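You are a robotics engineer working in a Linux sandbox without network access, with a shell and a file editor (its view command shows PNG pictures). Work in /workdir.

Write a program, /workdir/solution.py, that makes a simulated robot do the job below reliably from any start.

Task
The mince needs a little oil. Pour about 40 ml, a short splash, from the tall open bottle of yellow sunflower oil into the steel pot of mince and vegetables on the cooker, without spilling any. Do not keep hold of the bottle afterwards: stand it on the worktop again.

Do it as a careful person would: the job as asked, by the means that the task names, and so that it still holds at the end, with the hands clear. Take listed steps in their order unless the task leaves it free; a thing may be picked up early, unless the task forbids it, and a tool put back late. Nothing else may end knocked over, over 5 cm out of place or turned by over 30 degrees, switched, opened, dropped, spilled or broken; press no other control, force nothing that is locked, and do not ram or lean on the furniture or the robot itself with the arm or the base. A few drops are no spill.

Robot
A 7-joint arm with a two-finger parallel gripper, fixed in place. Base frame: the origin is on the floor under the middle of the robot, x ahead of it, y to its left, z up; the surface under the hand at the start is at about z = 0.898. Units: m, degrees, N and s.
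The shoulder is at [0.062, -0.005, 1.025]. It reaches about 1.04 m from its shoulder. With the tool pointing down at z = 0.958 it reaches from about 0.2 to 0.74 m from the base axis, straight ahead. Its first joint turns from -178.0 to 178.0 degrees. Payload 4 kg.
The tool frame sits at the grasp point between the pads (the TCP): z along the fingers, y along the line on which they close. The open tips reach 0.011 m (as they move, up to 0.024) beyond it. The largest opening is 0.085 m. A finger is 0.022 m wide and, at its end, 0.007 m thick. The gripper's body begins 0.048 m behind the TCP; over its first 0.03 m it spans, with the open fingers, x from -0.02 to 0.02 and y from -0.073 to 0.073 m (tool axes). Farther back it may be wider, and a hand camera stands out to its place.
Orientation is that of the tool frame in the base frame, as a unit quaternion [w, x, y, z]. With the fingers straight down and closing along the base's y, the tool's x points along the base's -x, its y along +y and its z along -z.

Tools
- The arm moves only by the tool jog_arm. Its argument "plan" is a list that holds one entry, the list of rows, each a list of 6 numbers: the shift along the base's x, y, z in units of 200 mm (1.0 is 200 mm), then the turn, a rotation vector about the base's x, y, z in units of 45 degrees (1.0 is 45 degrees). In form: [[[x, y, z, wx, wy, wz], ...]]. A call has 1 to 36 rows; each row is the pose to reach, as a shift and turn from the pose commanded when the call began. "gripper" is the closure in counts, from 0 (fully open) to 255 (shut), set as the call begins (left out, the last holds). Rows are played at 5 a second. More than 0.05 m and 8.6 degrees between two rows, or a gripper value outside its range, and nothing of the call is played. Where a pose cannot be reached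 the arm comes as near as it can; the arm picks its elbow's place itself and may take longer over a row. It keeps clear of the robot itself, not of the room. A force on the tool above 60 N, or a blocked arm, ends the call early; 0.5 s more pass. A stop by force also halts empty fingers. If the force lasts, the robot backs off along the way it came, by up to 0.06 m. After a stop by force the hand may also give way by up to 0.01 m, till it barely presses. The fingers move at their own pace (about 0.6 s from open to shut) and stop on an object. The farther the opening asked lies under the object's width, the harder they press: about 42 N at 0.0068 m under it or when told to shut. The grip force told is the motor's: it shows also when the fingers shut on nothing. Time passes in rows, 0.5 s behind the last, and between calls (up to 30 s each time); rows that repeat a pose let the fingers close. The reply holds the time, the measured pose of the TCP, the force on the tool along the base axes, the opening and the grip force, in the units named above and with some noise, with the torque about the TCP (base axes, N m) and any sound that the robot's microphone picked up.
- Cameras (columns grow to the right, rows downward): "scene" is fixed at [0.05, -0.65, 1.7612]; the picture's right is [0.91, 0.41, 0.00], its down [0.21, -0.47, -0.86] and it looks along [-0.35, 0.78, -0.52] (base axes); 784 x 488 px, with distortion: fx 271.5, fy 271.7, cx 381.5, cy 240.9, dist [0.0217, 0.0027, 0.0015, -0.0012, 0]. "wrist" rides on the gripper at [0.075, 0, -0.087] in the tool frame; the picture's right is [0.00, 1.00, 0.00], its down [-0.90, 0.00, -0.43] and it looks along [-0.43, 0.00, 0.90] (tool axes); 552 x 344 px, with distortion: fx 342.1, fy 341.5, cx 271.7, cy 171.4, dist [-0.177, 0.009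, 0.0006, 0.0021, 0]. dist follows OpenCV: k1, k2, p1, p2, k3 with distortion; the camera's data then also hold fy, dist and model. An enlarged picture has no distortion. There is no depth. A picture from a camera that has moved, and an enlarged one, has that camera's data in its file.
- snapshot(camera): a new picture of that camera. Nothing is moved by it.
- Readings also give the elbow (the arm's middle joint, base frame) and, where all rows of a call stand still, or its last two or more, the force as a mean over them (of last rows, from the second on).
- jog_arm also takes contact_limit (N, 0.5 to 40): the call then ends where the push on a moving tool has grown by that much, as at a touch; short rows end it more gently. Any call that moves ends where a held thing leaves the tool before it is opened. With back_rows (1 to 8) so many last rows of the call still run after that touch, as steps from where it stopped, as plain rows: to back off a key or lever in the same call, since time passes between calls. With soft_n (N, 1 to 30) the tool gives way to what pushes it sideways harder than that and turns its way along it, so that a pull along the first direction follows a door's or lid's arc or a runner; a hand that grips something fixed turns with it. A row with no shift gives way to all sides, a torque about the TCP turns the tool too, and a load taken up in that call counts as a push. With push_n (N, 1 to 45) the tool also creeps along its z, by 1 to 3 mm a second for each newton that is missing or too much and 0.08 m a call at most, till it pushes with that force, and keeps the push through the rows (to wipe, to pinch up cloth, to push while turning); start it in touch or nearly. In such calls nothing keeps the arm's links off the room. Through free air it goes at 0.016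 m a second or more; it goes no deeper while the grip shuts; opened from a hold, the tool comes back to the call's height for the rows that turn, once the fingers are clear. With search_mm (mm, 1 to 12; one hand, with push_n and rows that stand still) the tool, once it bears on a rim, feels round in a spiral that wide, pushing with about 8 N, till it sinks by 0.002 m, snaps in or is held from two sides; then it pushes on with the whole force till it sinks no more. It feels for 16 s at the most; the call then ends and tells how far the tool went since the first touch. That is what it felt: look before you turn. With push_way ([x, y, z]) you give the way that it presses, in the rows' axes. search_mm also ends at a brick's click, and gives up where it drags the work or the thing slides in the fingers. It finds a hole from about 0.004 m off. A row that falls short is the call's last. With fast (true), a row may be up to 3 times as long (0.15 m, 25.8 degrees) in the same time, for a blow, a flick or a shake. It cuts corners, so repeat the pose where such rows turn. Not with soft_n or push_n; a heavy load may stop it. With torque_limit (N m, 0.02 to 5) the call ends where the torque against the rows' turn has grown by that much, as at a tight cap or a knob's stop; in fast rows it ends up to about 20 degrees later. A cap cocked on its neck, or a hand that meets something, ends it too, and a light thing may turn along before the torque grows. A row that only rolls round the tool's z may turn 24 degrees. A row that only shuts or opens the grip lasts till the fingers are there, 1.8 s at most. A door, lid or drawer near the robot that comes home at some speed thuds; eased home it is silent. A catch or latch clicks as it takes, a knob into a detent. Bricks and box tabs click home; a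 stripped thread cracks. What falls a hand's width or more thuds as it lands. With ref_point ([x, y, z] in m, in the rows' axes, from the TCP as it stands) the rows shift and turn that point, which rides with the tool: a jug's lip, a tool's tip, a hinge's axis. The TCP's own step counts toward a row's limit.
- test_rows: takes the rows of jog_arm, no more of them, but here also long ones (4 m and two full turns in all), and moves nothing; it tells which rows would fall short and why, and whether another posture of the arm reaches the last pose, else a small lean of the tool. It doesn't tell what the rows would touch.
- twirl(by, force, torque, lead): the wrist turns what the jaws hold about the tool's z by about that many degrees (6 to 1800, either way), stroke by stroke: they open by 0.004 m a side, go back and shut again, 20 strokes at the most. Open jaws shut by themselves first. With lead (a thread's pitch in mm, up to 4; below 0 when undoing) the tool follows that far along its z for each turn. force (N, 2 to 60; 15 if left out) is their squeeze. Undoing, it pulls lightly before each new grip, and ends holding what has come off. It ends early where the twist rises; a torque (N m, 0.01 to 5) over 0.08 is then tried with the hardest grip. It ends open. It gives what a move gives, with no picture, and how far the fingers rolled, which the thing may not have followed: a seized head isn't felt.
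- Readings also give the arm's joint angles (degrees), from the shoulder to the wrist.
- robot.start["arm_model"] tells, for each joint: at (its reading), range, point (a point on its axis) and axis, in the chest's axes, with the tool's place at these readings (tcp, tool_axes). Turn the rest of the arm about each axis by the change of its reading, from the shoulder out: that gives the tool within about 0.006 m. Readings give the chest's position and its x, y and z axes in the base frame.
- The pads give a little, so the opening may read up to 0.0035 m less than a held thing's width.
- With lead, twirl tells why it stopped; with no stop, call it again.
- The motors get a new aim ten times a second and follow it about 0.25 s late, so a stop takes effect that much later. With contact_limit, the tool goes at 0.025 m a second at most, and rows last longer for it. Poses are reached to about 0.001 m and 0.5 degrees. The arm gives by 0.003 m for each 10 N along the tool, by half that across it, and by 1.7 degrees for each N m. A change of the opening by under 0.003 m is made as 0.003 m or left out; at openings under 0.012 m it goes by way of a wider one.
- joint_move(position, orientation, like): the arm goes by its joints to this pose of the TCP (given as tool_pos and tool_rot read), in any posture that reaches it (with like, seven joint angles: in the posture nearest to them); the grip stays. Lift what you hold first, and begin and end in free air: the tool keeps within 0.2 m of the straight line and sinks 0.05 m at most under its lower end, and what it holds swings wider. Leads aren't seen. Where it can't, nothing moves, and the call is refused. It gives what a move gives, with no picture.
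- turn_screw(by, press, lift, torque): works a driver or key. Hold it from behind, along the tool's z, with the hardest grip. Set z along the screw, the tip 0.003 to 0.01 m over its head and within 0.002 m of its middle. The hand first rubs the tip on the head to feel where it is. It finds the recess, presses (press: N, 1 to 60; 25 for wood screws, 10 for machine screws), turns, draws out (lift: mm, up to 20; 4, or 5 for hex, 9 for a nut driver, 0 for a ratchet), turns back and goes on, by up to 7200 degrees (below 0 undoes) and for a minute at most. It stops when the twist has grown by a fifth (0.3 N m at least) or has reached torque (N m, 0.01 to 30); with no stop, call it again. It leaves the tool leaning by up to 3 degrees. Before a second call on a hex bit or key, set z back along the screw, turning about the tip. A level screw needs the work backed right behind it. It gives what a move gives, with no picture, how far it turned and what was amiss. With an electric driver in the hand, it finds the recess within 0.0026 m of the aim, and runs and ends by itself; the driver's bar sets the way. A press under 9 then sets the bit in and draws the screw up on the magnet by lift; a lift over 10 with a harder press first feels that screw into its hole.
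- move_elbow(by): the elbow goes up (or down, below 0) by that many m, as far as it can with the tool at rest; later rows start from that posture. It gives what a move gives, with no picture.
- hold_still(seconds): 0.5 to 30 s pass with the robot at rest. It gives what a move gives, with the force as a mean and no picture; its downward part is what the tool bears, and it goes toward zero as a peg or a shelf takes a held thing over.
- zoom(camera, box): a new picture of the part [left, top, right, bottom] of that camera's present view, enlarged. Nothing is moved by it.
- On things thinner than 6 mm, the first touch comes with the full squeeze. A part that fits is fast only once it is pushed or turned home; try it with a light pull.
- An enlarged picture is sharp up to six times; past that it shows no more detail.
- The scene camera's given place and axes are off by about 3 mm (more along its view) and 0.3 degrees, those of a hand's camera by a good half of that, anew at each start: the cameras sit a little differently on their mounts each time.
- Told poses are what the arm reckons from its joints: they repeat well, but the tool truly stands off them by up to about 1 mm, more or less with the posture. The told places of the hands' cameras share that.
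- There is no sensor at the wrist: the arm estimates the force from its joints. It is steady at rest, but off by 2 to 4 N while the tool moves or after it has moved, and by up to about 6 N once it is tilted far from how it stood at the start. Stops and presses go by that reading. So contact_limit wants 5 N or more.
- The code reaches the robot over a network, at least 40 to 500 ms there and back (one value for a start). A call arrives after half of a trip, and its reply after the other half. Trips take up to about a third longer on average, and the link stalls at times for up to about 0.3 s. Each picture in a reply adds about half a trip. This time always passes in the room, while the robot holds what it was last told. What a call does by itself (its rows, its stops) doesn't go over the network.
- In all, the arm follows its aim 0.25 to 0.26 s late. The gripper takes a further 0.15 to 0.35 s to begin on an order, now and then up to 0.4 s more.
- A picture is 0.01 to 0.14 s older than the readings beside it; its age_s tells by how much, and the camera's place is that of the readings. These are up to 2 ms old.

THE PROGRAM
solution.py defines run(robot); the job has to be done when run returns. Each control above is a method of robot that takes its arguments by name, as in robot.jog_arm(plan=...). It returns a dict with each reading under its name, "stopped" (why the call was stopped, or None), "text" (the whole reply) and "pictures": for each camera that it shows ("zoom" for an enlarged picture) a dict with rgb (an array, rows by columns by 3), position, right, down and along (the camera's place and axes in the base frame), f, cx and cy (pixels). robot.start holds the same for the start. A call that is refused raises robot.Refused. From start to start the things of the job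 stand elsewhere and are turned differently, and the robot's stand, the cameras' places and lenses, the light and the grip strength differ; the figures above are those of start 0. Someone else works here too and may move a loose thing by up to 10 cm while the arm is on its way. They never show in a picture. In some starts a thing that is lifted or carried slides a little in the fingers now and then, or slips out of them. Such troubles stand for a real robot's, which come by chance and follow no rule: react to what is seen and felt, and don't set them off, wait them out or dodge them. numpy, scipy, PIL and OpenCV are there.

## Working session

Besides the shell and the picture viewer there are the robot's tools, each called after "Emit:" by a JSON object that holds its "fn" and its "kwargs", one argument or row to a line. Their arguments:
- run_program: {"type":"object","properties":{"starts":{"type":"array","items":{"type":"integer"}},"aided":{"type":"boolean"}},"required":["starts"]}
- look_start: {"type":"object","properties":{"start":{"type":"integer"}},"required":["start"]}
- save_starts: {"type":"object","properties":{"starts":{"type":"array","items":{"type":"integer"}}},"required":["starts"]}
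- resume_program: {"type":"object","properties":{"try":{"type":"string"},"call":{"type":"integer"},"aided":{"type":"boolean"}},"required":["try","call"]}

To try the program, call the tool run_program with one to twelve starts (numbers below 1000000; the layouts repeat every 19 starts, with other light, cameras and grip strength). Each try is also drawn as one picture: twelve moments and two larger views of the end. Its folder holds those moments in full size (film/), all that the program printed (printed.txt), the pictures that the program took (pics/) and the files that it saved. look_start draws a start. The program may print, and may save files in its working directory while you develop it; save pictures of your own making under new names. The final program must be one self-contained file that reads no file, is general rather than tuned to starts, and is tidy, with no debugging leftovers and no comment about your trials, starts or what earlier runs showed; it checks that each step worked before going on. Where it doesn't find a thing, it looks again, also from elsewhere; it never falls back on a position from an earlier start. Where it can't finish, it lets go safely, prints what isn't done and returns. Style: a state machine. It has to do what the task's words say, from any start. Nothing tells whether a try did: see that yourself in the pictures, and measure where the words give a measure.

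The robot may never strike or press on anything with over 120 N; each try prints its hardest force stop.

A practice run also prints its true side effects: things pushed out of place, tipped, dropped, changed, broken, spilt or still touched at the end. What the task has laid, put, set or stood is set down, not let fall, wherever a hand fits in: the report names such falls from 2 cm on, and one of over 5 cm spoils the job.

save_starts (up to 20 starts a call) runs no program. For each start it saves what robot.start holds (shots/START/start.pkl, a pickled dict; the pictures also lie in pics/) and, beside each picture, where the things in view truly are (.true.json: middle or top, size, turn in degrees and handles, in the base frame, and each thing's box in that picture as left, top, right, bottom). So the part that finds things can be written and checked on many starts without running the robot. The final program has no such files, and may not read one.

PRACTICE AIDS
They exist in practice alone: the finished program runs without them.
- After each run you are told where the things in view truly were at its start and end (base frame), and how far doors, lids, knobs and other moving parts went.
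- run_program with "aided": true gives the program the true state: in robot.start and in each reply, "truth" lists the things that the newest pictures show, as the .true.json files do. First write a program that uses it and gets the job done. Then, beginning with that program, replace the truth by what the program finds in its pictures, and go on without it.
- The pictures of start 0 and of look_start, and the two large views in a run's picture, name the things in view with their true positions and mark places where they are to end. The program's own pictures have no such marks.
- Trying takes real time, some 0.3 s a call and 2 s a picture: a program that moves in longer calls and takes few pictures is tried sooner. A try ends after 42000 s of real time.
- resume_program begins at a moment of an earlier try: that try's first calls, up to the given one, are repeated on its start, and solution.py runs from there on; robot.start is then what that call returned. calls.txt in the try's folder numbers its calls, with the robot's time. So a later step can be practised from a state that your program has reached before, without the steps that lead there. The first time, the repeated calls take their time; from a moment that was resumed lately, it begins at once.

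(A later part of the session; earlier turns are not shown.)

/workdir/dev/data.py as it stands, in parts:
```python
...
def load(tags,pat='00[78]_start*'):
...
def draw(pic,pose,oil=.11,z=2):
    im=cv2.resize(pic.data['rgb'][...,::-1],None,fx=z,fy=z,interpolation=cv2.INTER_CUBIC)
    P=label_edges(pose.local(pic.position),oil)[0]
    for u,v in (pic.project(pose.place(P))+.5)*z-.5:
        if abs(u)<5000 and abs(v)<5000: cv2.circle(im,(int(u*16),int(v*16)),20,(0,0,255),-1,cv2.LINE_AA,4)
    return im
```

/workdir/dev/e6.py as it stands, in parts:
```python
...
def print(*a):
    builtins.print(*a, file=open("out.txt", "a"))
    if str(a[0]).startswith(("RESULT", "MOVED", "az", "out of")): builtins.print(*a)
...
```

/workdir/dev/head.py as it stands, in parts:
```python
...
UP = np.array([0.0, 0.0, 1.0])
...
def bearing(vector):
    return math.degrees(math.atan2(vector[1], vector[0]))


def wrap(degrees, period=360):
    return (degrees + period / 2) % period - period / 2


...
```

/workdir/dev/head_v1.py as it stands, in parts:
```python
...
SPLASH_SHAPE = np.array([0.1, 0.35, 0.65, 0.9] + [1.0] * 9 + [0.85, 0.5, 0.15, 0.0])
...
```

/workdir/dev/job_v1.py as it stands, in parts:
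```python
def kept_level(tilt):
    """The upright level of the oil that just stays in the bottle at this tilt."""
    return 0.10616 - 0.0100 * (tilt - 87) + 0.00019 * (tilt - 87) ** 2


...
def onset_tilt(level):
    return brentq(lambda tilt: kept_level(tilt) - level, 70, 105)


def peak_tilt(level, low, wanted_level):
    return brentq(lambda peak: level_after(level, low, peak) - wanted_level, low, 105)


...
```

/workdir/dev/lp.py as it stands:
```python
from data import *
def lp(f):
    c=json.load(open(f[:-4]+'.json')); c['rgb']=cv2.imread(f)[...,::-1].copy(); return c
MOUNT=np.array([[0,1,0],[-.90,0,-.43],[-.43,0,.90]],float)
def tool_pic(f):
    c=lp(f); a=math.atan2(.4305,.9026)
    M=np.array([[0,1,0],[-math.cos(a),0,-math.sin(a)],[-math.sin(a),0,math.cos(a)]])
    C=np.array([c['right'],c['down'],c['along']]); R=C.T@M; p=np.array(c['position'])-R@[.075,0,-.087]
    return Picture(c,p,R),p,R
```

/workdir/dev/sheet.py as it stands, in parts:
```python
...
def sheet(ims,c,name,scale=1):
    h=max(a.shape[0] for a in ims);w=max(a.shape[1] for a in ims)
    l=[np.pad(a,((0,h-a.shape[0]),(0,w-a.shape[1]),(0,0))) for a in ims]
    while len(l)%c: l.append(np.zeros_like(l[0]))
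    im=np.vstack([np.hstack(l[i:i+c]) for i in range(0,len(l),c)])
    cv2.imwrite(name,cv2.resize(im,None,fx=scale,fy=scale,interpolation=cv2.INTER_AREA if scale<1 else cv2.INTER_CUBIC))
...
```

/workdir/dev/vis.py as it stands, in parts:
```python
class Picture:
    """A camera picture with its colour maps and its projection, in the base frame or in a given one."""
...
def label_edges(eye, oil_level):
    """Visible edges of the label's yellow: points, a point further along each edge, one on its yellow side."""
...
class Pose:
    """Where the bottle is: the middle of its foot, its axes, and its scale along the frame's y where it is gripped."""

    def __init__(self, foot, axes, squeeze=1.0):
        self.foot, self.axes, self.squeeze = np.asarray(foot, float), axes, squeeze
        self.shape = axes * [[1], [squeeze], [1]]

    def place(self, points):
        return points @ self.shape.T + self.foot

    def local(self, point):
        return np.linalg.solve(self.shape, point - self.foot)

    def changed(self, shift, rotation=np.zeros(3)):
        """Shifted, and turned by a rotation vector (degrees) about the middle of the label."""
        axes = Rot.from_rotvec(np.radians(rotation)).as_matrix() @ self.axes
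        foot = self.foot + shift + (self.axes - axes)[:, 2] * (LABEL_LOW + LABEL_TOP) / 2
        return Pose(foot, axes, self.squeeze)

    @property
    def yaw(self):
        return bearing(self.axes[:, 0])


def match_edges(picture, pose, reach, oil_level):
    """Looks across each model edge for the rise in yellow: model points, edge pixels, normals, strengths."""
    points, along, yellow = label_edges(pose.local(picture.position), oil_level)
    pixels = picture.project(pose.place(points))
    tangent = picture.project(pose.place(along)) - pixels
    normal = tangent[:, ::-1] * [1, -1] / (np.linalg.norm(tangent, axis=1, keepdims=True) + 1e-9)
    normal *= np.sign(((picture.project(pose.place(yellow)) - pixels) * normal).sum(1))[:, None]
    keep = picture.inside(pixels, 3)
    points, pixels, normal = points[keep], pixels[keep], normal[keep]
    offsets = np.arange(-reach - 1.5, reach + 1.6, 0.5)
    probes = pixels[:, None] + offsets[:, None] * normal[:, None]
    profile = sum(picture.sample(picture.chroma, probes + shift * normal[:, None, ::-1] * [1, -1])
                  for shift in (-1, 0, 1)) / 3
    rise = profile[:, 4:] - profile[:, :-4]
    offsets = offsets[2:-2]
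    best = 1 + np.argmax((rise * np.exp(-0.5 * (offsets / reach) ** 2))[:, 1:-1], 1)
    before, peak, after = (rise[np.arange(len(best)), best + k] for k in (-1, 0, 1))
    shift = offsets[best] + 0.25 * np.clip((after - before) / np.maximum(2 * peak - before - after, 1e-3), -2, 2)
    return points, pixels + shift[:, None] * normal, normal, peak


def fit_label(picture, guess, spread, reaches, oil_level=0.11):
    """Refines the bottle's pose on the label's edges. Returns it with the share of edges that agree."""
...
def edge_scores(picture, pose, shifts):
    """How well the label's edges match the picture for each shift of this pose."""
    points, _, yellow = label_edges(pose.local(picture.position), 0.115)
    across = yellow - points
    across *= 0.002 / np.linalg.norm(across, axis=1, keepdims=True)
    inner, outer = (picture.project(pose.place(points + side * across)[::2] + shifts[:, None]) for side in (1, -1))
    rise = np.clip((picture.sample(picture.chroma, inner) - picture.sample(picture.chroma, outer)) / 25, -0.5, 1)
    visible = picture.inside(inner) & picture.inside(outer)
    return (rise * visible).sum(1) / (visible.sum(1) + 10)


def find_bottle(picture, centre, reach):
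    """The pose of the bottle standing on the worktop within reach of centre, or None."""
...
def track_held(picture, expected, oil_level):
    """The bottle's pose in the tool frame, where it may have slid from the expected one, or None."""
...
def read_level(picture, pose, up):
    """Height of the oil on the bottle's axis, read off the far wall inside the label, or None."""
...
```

View /workdir/v.png

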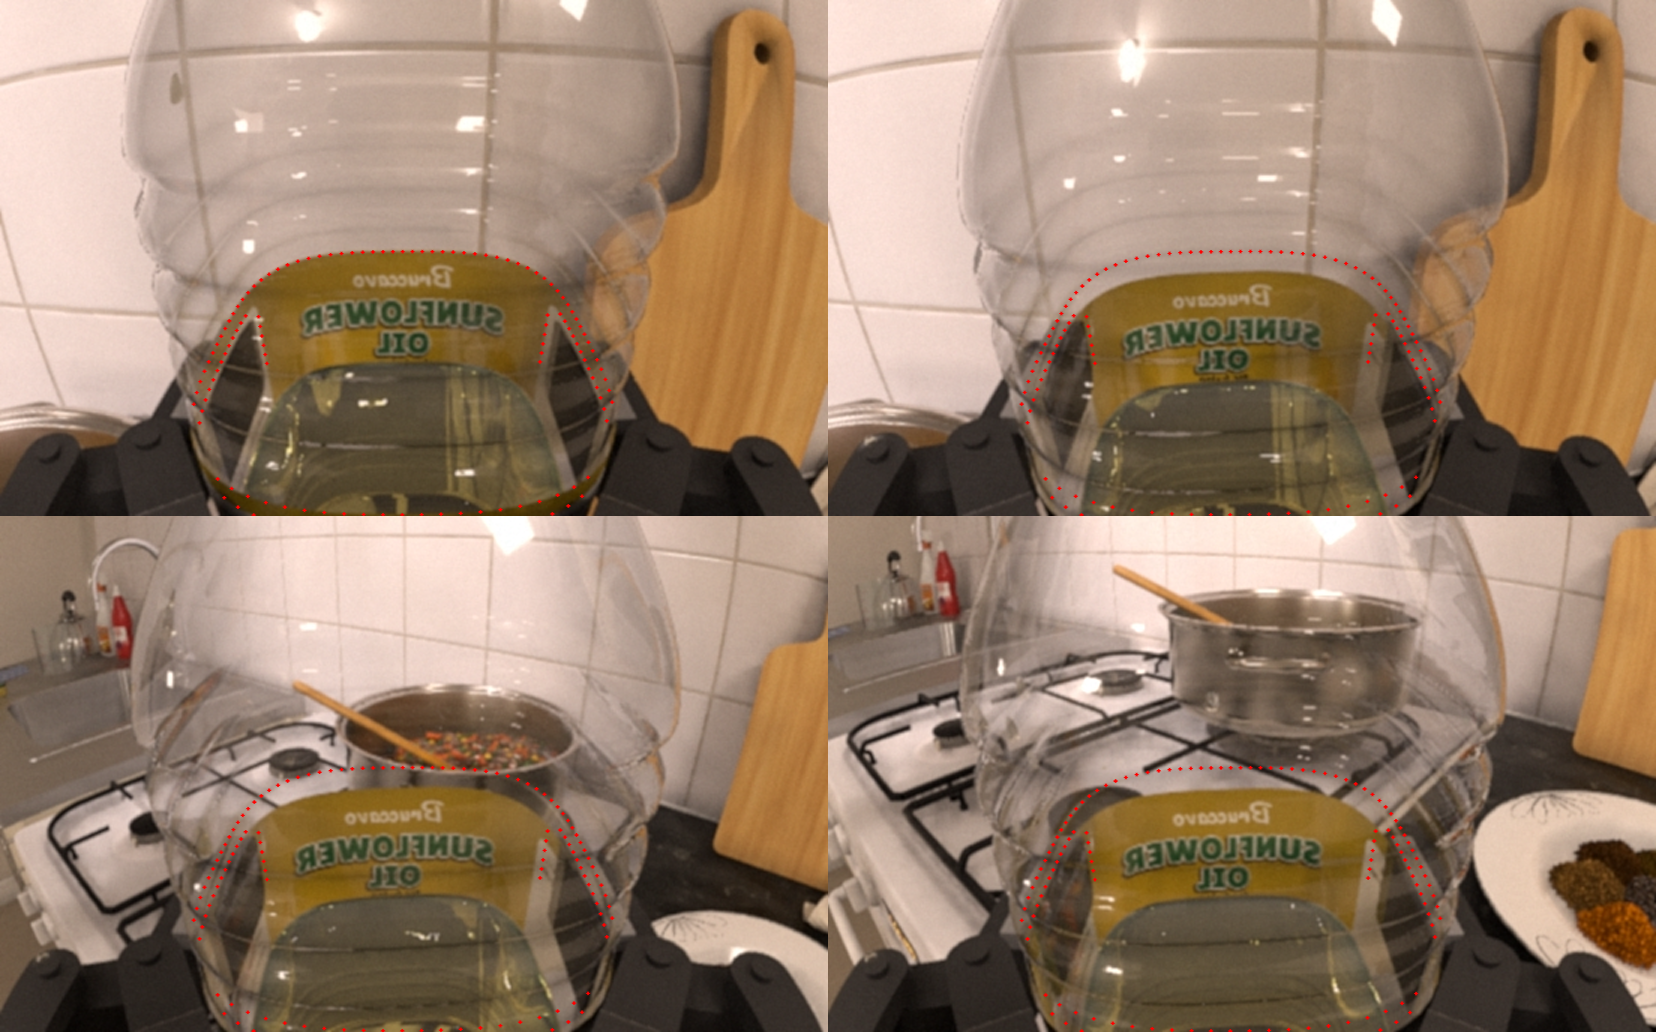

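```bash
cd /workdir/dev; python3 - <<'E'
v=open('vis.py').read()
v=v.replace('''    @property
    def yaw(self):''','''    def edges(self, eye, oil_level):
        """The label's edges as seen from this place, without those under the pads of a gripped bottle."""
        points, along, yellow = label_edges(self.local(eye), oil_level)
        x, y, z = self.place(points).T
        free = (self.squeeze == 1) | (np.abs(x) > 0.014) | (np.abs(y) < 0.028) | (z > 0.024)
        return points[free], along[free], yellow[free]

    @property
    def yaw(self):''')
v=v.replace("label_edges(pose.local(picture.position), oil_level)\n    pixels","pose.edges(picture.position, oil_level)\n    pixels")
v=v.replace("label_edges(pose.local(picture.position), 0.115)","pose.edges(picture.position, 0.115)")
open('vis.py','w').write(v)
d=open('data.py').read().replace("label_edges(pose.local(pic.position),oil)[0]","pose.edges(pic.position,oil)[0]"); open('data.py','w').write(d)
E
cat > rp.py <<'E'
# replay wrist pictures of unaided runs: python3 rp.py glob [-v]
from lp import *
from multiprocessing import Pool
def one(d):
    fs=sorted(glob.glob(d+'/pics/*_wrist.png'))+sorted(glob.glob(d+'/pics/*_scene.png'))[1:]; fs.sort()
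    pose=None;bottle=None;out=[];lv=[[]];n=0
    for f in fs[1:]:
        if 'scene' in f:
            if pose is not None and lv[-1]: lv.append([])
            continue
        pic,p,R=tool_pic(f)
        if pose is None:
            if p[2]>1.1: continue
            if bottle is None or np.linalg.norm((bottle.foot-p)[:2])>.03:
                bottle=find_bottle(Picture(pic.data),p+R[:,2]*.06,.1) ; n=0
                if bottle is None or np.linalg.norm((bottle.foot-p)[:2])>.03: continue
            n+=1
            if n<2: continue
            sq=.94 if abs(wrap(bottle.yaw-bearing(R[:,2]),90))<22 else .915
            pose=Pose((bottle.foot-p)@R,R.T@bottle.axes,sq)
        r=track_held(pic,pose,.11)
        l=read_level(pic,r,R[2]) if r is not None and p[1]>.3 else None
        if l: lv[-1].append(round(l*1e3,1))
        out.append((f[-13:-10],p.round(3).tolist(),np.round(track_held.share,2).tolist(),None if r is None else ('h %.1f'%(1e3*r.local(np.zeros(3))[2]),(1e3*r.place(UP*.1)).round(1)[1:].tolist(),np.degrees(r.axes[1:,2]).round(1).tolist(),round(wrap(math.degrees(math.atan2(r.axes[1,0],r.axes[2,0])),45),1)),l and round(l*1e3,2)))
        if r is None and p[2]<1.1: pose=None;bottle=None
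        else: pose=r or pose
    m=[np.mean(x[-2:]) for x in lv if x]
    hs=[round(float(o[3][0][2:])) for o in out if o[3]]
    return d[-12:],lv,np.round(-np.diff(m)*5.2,1).tolist(),'h',[h for i,h in enumerate(hs) if i==0 or abs(h-hs[i-1])>2],'minshare',min([o[2][1] for o in out if o[3]] or [0]),out
if __name__=='__main__':
    for r in Pool(os.cpu_count()).map(one,sorted(glob.glob('/workdir/runs/'+sys.argv[1]))):
        print(*r[:-1])
        if len(sys.argv)>2:
            for o in r[-1]: print('  ',*o)
E
nproc; export OMP_NUM_THREADS=1 OPENBLAS_NUM_THREADS=1; time python3 rp.py '012_*'; python3 rp.py 012_start115 -v | head -22
```

```text
2
012_start115 [[106.5, 106.5, 106.2], [99.4, 99.2, 99.3], [97.5, 97.4]] [36.9, 9.4] h [105, 114, 121, 128, 125, 123, 127, 123, 126] minshare 0.78
012_start118 [[107.5, 107.7, 107.4], [101.5, 101.6, 101.2], [99.6, 99.6, 99.3]] [32.0, 10.1] h [101, 108, 112, 116, 123] minshare 0.81
012_start119 [[94.1, 94.1, 93.7], [86.4, 86.5, 86.0]] [39.8] h [104] minshare 0.74
012_start121 [[100.5, 100.4, 100.3], [91.7, 91.7, 91.5]] [45.5] h [99, 102, 106, 110, 114] minshare 0.82
012_start122 [[90.5, 90.4, 90.1], [82.0, 82.1, 81.9, 81.8]] [43.7] h [101, 118, 124, 130, 133, 130, 101, 119, 124] minshare 0.73
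012_start123 [[]] [] h [] minshare 0
012_start124 [[98.2, 97.4, 97.1], [89.1, 89.0, 88.7]] [43.7] h [100, 116] minshare 0.71
012_start126 [[87.7, 87.1, 86.8], [81.4, 81.4, 81.1], [78.7, 78.7, 78.7]] [29.6, 13.3] h [103, 107, 110] minshare 0.83
012_start128 [[102.5, 102.6, 102.5], [95.6, 95.9, 95.9], [93.8, 93.8, 93.5]] [34.6, 11.7] h [101, 117, 121] minshare 0.81
012_start130 [[89.4, 89.4, 89.0], [82.8, 82.8, 82.6], [81.5, 81.5, 81.2]] [33.8, 7.0] h [101, 104, 110, 116] minshare 0.85
012_start131 [[108.4, 108.5, 107.9], [101.7, 101.7, 101.5], [99.0, 99.4, 98.7]] [34.3, 13.3] h [104, 114, 119] minshare 0.75
012_start132 [[92.5, 92.9, 92.7], [87.6, 87.7, 87.3], [82.9, 83.1, 83.8]] [27.6, 21.1] h [102, 108, 113, 116, 122] minshare 0.8
012_start115 [[106.5, 106.5, 106.2], [99.4, 99.2, 99.3], [97.5, 97.4]] [36.9, 9.4] h [105, 114, 121, 128, 125, 123, 127, 123, 126] minshare 0.78
   022 [0.48, 0.108, 1.022] [0.78, 0.96] ('h 104.6', [-1.1, 3.2], [0.1, -0.3], -0.1) None
   025 [0.48, 0.109, 1.041] [0.81, 0.95] ('h 104.6', [-1.1, 3.2], [0.0, -0.3], -0.1) None
   027 [0.48, 0.108, 1.171] [0.8, 0.95] ('h 104.6', [-1.1, 3.2], [-0.0, -0.3], -0.0) None
   030 [0.662, 0.137, 1.221] [0.65, 0.78] ('h 114.2', [-1.1, 1.1], [0.0, -1.2], -0.2) None
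   031 [0.662, 0.137, 1.221] [0.64, 0.78] ('h 114.2', [-1.1, 1.2], [-0.0, -1.2], -0.2) None
   034 [0.731, 0.435, 1.172] [0.62, 0.91] ('h 120.9', [-1.1, -0.2], [-0.2, -1.6], 0.0) 106.49
   037 [0.731, 0.437, 1.171] [0.65, 0.89] ('h 120.9', [-1.1, -0.1], [-0.2, -1.6], -0.1) 106.45
   041 [0.732, 0.437, 1.17] [0.66, 0.93] ('h 120.9', [-1.1, -0.0], [-0.2, -1.7], -0.2) 106.18
   049 [0.731, 0.436, 1.171] [0.67, 0.93] ('h 120.9', [-1.2, 0.0], [-0.2, -1.7], 0.0) 99.36
   052 [0.732, 0.438, 1.171] [0.66, 0.93] ('h 120.9', [-1.1, -0.0], [-0.2, -1.7], -0.3) 99.25
   056 [0.732, 0.436, 1.171] [0.65, 0.92] ('h 120.9', [-1.1, -0.0], [-0.2, -1.7], -0.2) 99.33
   064 [0.732, 0.437, 1.171] [0.46, 1.0] ('h 128.5', [-1.2, 1.3], [0.2, -3.3], -4.0) 97.5
   065 [0.732, 0.437, 1.171] [0.63, 0.92] ('h 128.0', [-1.3, 0.8], [-0.0, -2.2], -3.8) 97.41
   068 [0.48, 0.112, 1.171] [0.63, 1.0] ('h 124.9', [-1.4, -5.0], [0.3, -2.9], -6.4) None
   070 [0.481, 0.112, 1.088] [0.6, 1.0] ('h 126.9', [-1.3, -2.7], [-0.2, -7.3], -3.9) None
   074 [0.48, 0.112, 1.045] [0.59, 1.0] ('h 126.3', [-2.0, -3.0], [-1.3, -3.5], -1.3) None
   076 [0.48, 0.112, 1.044] [0.6, 0.88] ('h 126.6', [-1.9, -0.9], [-1.0, -0.2], -2.5) None
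   078 [0.48, 0.112, 1.044] [0.62, 0.96] ('h 123.2', [-1.3, -7.7], [-1.6, -0.5], 0.6) None
   081 [0.48, 0.112, 1.044] [0.57, 1.0] ('h 127.4', [-2.1, -1.2], [-1.6, -3.1], -0.9) None
   082 [0.48, 0.112, 1.044] [0.61, 0.88] ('h 123.4', [-2.7, -7.3], [-1.3, -0.0], -3.3) None
   083 [0.48, 0.112, 1.044] [0.58, 1.0] ('h 125.9', [-2.0, -4.1], [-1.3, -4.0], -2.2) None
real	0m22.:00s
user	0m40.580s
sys	0m0.339s
```

```bash
cd /workdir/dev; export OMP_NUM_THREADS=1 OPENBLAS_NUM_THREADS=1; cat > rs.py <<'E'
# standing level readings (open fingers round the bottle) against in-hand readings
from lp import *
from multiprocessing import Pool
def one(d):
    fs=sorted(glob.glob(d+'/pics/*_wrist.png')); bottle=None; out=[]
    for i,f in enumerate(fs[1:],1):
        pic,p,R=tool_pic(f)
        if p[2]>1.1: continue
        if bottle is None or np.linalg.norm((bottle.foot-p)[:2])>.03:
            b=find_bottle(Picture(pic.data),p+R[:,2]*.06,.1); bottle=b or bottle
            if bottle is None or np.linalg.norm((bottle.foot-p)[:2])>.03: continue
        e=Pose((bottle.foot-p)@R,R.T@bottle.axes); r=track_held(pic,e,.11)
        l=read_level(pic,r,R[2]); s=read_level.dbg[1].max()
        P=Picture(pic.data); q,sh=fit_label(P,bottle,np.array([.02,.02,.002,.15,.15,15]),(8,5,3,2,2)); l2=read_level(P,q,UP)
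        yaw=wrap(bottle.yaw-bearing(R[:,2]),360)
        g=[]
        for k in (1,2,3):
            pic2,p2,R2=tool_pic(fs[i+k]); r2=track_held(pic2,Pose(r.foot,r.axes,.94 if abs(wrap(yaw,90))<22 else .915),.11); x=r2 and read_level(pic2,r2,R2[2]); g.append(x and round(x*1e3,2))
        return d[-12:],'yaw %d'%round(yaw),l and round(l*1e3,2),round(float(s),2),'base fit',l2 and round(l2*1e3,2),round(sh,2),'gripped',g,f
    return d,None,''
if __name__=='__main__':
    ims=[]
    for r in Pool(2).map(one,sorted(glob.glob('/workdir/runs/009_start1?')+glob.glob('/workdir/runs/01[12]_*'))):
        print(*r[:-1])
        if r[-1]: ims.append(cv2.putText(cv2.imread(r[-1]),r[0],(4,16),0,.6,(0,0,255),2))
    sheet(ims,4,'../v.png',.75)
E
python3 rs.py; cat ../runs/009_start1?/splashes.json ../runs/011*/splashes.json | tr -d '\n' | sed 's/\]\[/\n/g' | sed -E 's/([0-9]\.[0-9]{4})[0-9]+/\1/g'
```

```text
/009_start13 yaw 0 95.25 0.27 base fit 95.27 0.99 gripped [95.4, 95.53, 95.5]
/009_start15 yaw -180 92.58 0.27 base fit 92.59 0.94 gripped [92.43, 92.53, 92.52]
s/011_start0 yaw -135 103.49 0.28 base fit 103.49 0.91 gripped [103.48, 103.46, 103.54]
/workdir/runs/011_start1 None
/011_start11 yaw -90 108.83 0.27 base fit 108.84 0.99 gripped [108.8, 108.84, 108.92]
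s/011_start2 yaw -135 90.79 0.28 base fit 90.77 0.93 gripped [91.03, 91.12, 91.52]
s/011_start3 yaw 180 85.33 0.26 base fit 85.26 0.97 gripped [85.02, 85.21, 85.18]
s/011_start6 yaw 0 105.2 0.27 base fit 105.23 1.0 gripped [105.27, 105.28, 105.41]
012_start115 yaw 0 106.27 0.26 base fit 106.28 0.95 gripped [106.35, 106.32, 106.36]
012_start118 yaw 180 107.65 0.27 base fit 107.65 0.88 gripped [107.83, 107.72, 107.46]
012_start119 yaw 45 94.26 0.28 base fit 94.17 0.81 gripped [94.21, 94.14, 94.0]
012_start121 yaw -135 100.73 0.28 base fit 100.73 0.94 gripped [100.9, 100.91, 100.98]
012_start122 yaw -45 90.97 0.28 base fit 90.87 0.98 gripped [90.87, 91.09, 90.54]
/workdir/runs/012_start123 None
012_start124 yaw 135 97.77 0.28 base fit 97.78 0.95 gripped [97.88, 97.48, 97.26]
012_start126 yaw 90 87.18 0.28 base fit 87.18 0.96 gripped [87.15, 87.14, 87.41]
012_start128 yaw 0 102.65 0.27 base fit 102.66 0.96 gripped [102.56, 102.66, 103.08]
012_start130 yaw 90 89.5 0.28 base fit 89.43 0.96 gripped [89.28, 89.26, 89.19]
012_start131 yaw -135 108.54 0.28 base fit 108.54 0.91 gripped [108.52, 108.45, 108.92]
012_start132 yaw -90 93.04 0.28 base fit 93.06 0.96 gripped [93.11, 93.06, 92.91]
[{"before": 0.0955, "low": 84.2229, "peak": 90.7157, "after": 0.0892, "closure": 45, "err": -0.2640}, {"before": 0.0892, "low": 84.7901, "peak": 89.8506, "after": 0.0873, "closure": 45, "err": -0.0463}
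{"before": 0.0926, "low": 84.1419, "peak": 91.0625, "after": 0.0859, "closure": 45, "err": -0.1657}, {"before": 0.0859, "low": 84.8652, "peak": 89.9530, "after": 0.0845, "closure": 45, "err": 0.0323}
{"before": 0.1033, "low": 83.1443, "peak": 89.8399, "after": 0.0953, "closure": 35, "err": 0.1791}
{"before": 0.1089, "low": 82.4215, "peak": 89.2233, "after": 0.1019, "closure": 45, "err": -0.0807}
{"before": 0.0907, "low": 84.4126, "peak": 91.2873, "after": 0.0825, "closure": 35, "err": 0.2387}
{"before": 0.0851, "low": 84.9127, "peak": 91.9619, "after": 0.0789, "closure": 45, "err": -0.3002}, {"before": 0.0789, "low": 85.6957, "peak": 91.0885, "after": 0.0775, "closure": 45, "err": -0.3338}
{"before": 0.1053, "low": 83.1444, "peak": 89.6071, "after": 0.0986, "closure": 45, "err": -0.1498}, {"before": 0.0986, "low": 83.8009, "peak": 88.5493, "after": 0.0970, "closure": 45, "err": 0.0895}]
```

View /workdir/v.png

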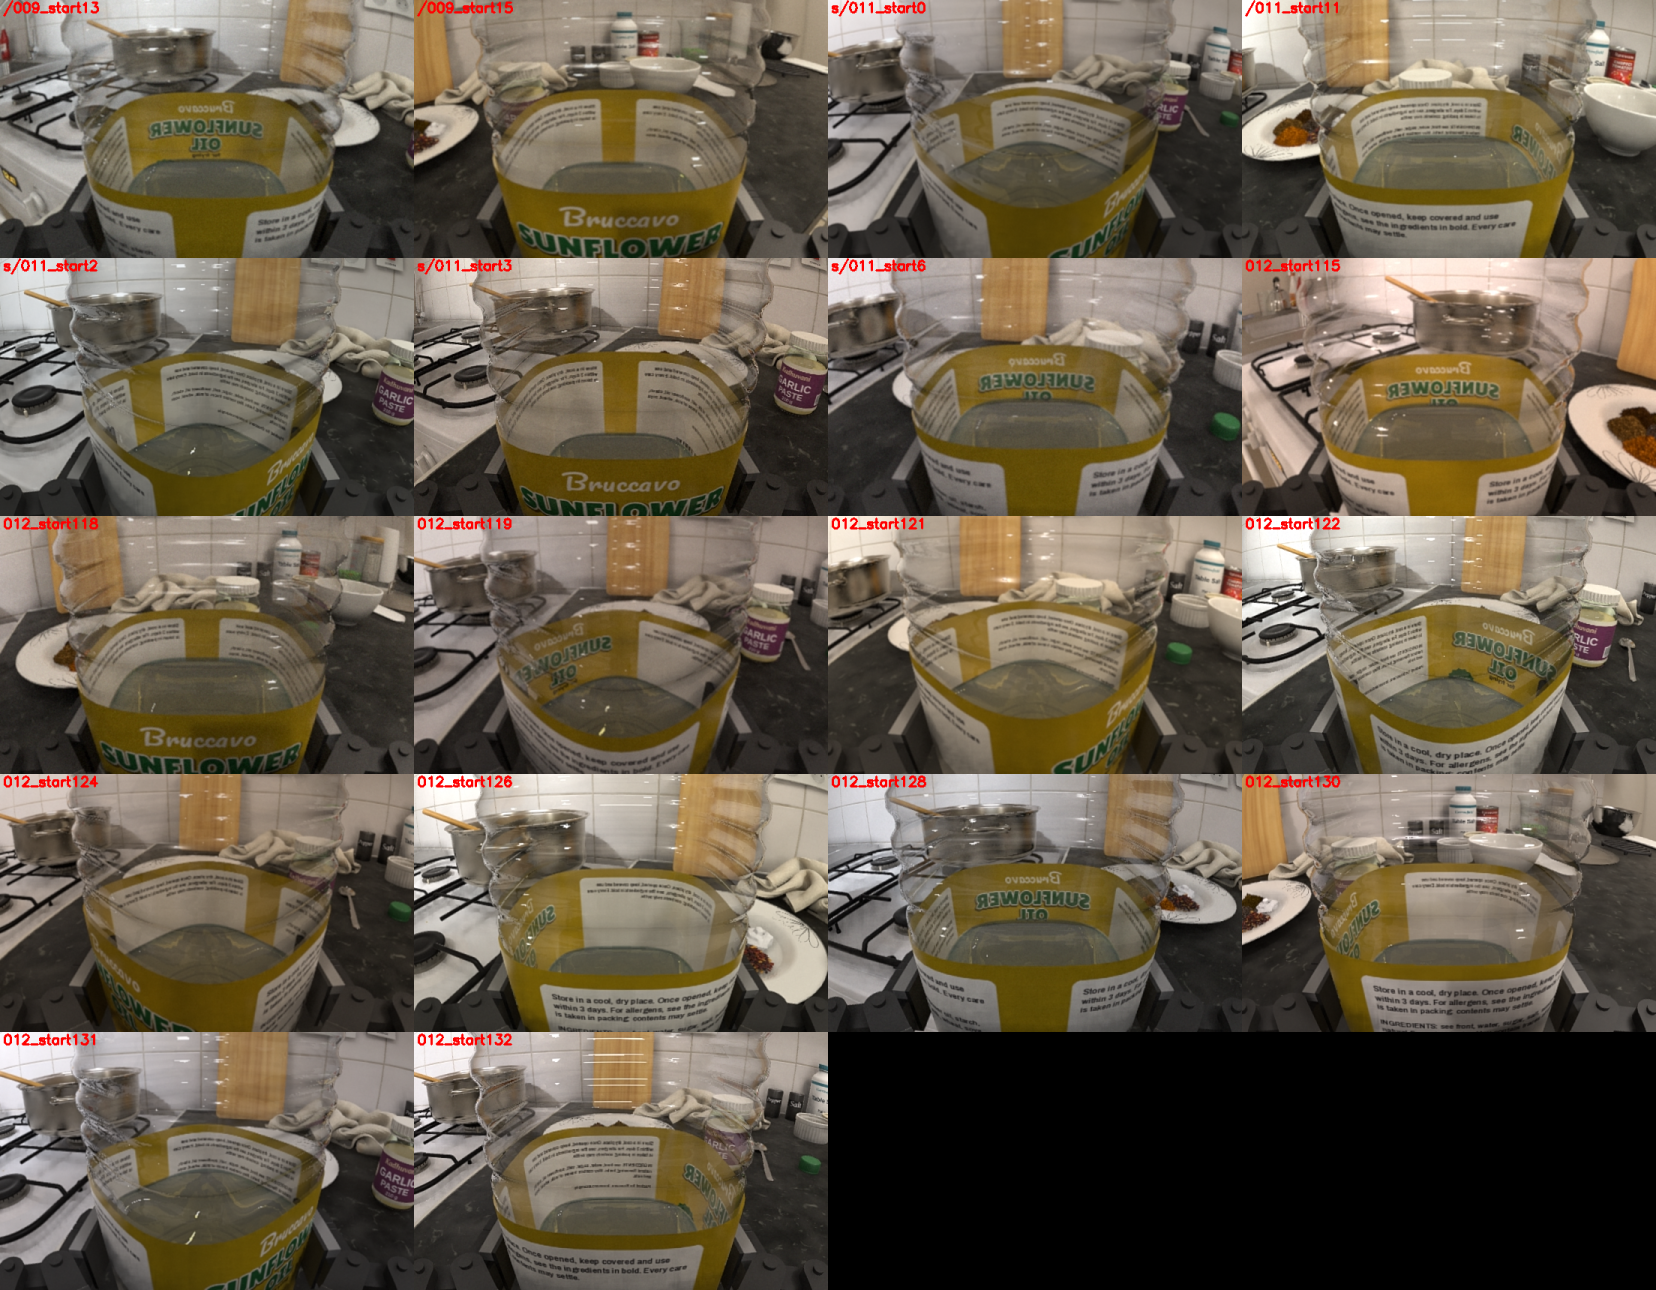

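```bash
cd /workdir/dev; export OMP_NUM_THREADS=1; cat > f3.py <<'E'
from data import *
exec(open('job_v1.py').read().split('class Trouble')[0]) if 'def kept_level' in open('job_v1.py').read() else exec(open('head_v1.py').read())
D=[]
for f in sorted(glob.glob('../runs/009_*/splashes.json')+glob.glob('../runs/011_*/splashes.json')):
    for s in json.load(open(f)): D.append((f[8:20],s['closure']==35,s['before'],s['low'],s['peak'],s['after']))
R={115:(0,106.35,99.28,97.45),118:(0,107.55,101.4,99.45),119:(1,93.9,86.25),121:(1,100.35,91.6),122:(1,90.25,81.85),124:(1,97.25,88.85),126:(0,86.95,81.25,78.7),128:(0,102.55,95.9,93.65),130:(0,89.2,82.7,81.35),131:(1,108.2,101.6,99.05),132:(0,92.8,87.5,83.3)}
for n,(dg,*L) in R.items():
    L=np.array(L)/1e3; err=0
    for i in range(len(L)-1):
        low=onset_tilt(L[i])-4; dose=(38 if i==0 else 40)-(L[0]-L[i])*5200
        pk=peak_tilt(L[i],low,L[i]-dose/5200)-err; err=peak_tilt(L[i],low,L[i+1])-pk
        D.append((str(n),bool(dg),L[i],low,pk,L[i+1]))
def model(p,dg,level,low,peak):
    k,e,o,od,sl=p; rows=np.r_[0.,SPLASH_SHAPE]; l0=level
    for sh in np.interp(np.arange(0,len(rows),.25),np.arange(len(rows)),rows):
        t=low+sh*(peak-low)+o+od*dg+sl*(l0-.095)*100
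        level-=k*.02**1.5*(max(level-kept_level(t),0)/.02)**e*.05
    return level
if __name__=='__main__':
  for free in ([2,3],[0,2,3],[0,2,3,4],[0,1,2,3,4]):
    p0=np.array([1.3,1.5,0,0,0.])
    def res(x):
        p=p0.copy();p[free]=x; return np.array([(model(p,*d[1:5])-d[5])*5200 for d in D])
    r=least_squares(res,p0[free],loss='soft_l1',f_scale=2); print(free,r.x.round(3),'rms',res(r.x).std().round(2))
    if len(free)==4:
        for d,x in zip(D,res(r.x)): print('   ',d[0],int(d[1]),'%.1f ex %.2f got %.1f res %+.1f'%(d[2]*1e3,d[4]-onset_tilt(d[2]),(d[2]-d[5])*5200,x))
E
python3 f3.py
```

```text
[2, 3] [-0.171  0.398] rms 3.36
[0, 2, 3] [1.012 0.137 0.475] rms 2.9
[0, 2, 3, 4] [0.995 0.158 0.471 0.055] rms 2.89
    009_start13/ 0 95.5 ex 2.63 got 32.9 res -0.7
    009_start13/ 0 89.2 ex 1.10 got 10.0 res +0.0
    009_start15/ 0 92.7 ex 2.68 got 34.8 res +1.5
    009_start15/ 0 86.0 ex 0.85 got 7.5 res +0.8
    011_start0/s 1 103.3 ex 2.55 got 41.7 res -1.4
    011_start11/ 0 109.0 ex 2.50 got 36.3 res +1.2
    011_start2/s 1 90.8 ex 2.70 got 42.6 res +1.5
    011_start3/s 0 85.2 ex 2.77 got 32.5 res -0.0
    011_start3/s 0 78.9 ex 1.21 got 7.1 res -2.7
    011_start6/s 0 105.4 ex 2.53 got 34.9 res +0.2
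    011_start6/s 0 98.6 ex 0.79 got 8.1 res +0.7
    115 0 106.3 ex 2.52 got 36.8 res +2.0
    115 0 99.3 ex 0.53 got 9.5 res +4.8
    118 0 107.5 ex 2.51 got 32.0 res -3.0
    118 0 101.4 ex 1.16 got 10.1 res -2.2
    119 1 93.9 ex 2.66 got 39.8 res -1.8
    121 1 100.3 ex 2.58 got 45.5 res +2.9
    122 1 90.2 ex 2.70 got 43.7 res +2.6
    124 1 97.2 ex 2.62 got 43.7 res +1.6
    126 0 87.0 ex 2.74 got 29.6 res -3.1
    126 0 81.2 ex 1.57 got 13.3 res -1.4
    128 0 102.5 ex 2.56 got 34.6 res +0.2
    128 0 95.9 ex 0.85 got 11.7 res +3.9
    130 0 89.2 ex 2.71 got 33.8 res +0.9
    130 0 82.7 ex 1.01 got 7.0 res -1.1
    131 1 108.2 ex 2.50 got 34.3 res -9.6
    131 1 101.6 ex 0.86 got 13.3 res -1.7
    132 0 92.8 ex 2.67 got 27.6 res -5.7
    132 0 87.5 ex 1.79 got 21.8 res +3.2
[0, 1, 2, 3, 4] [ 0.     9.433  6.147  0.396 -0.368] rms 2.81
```

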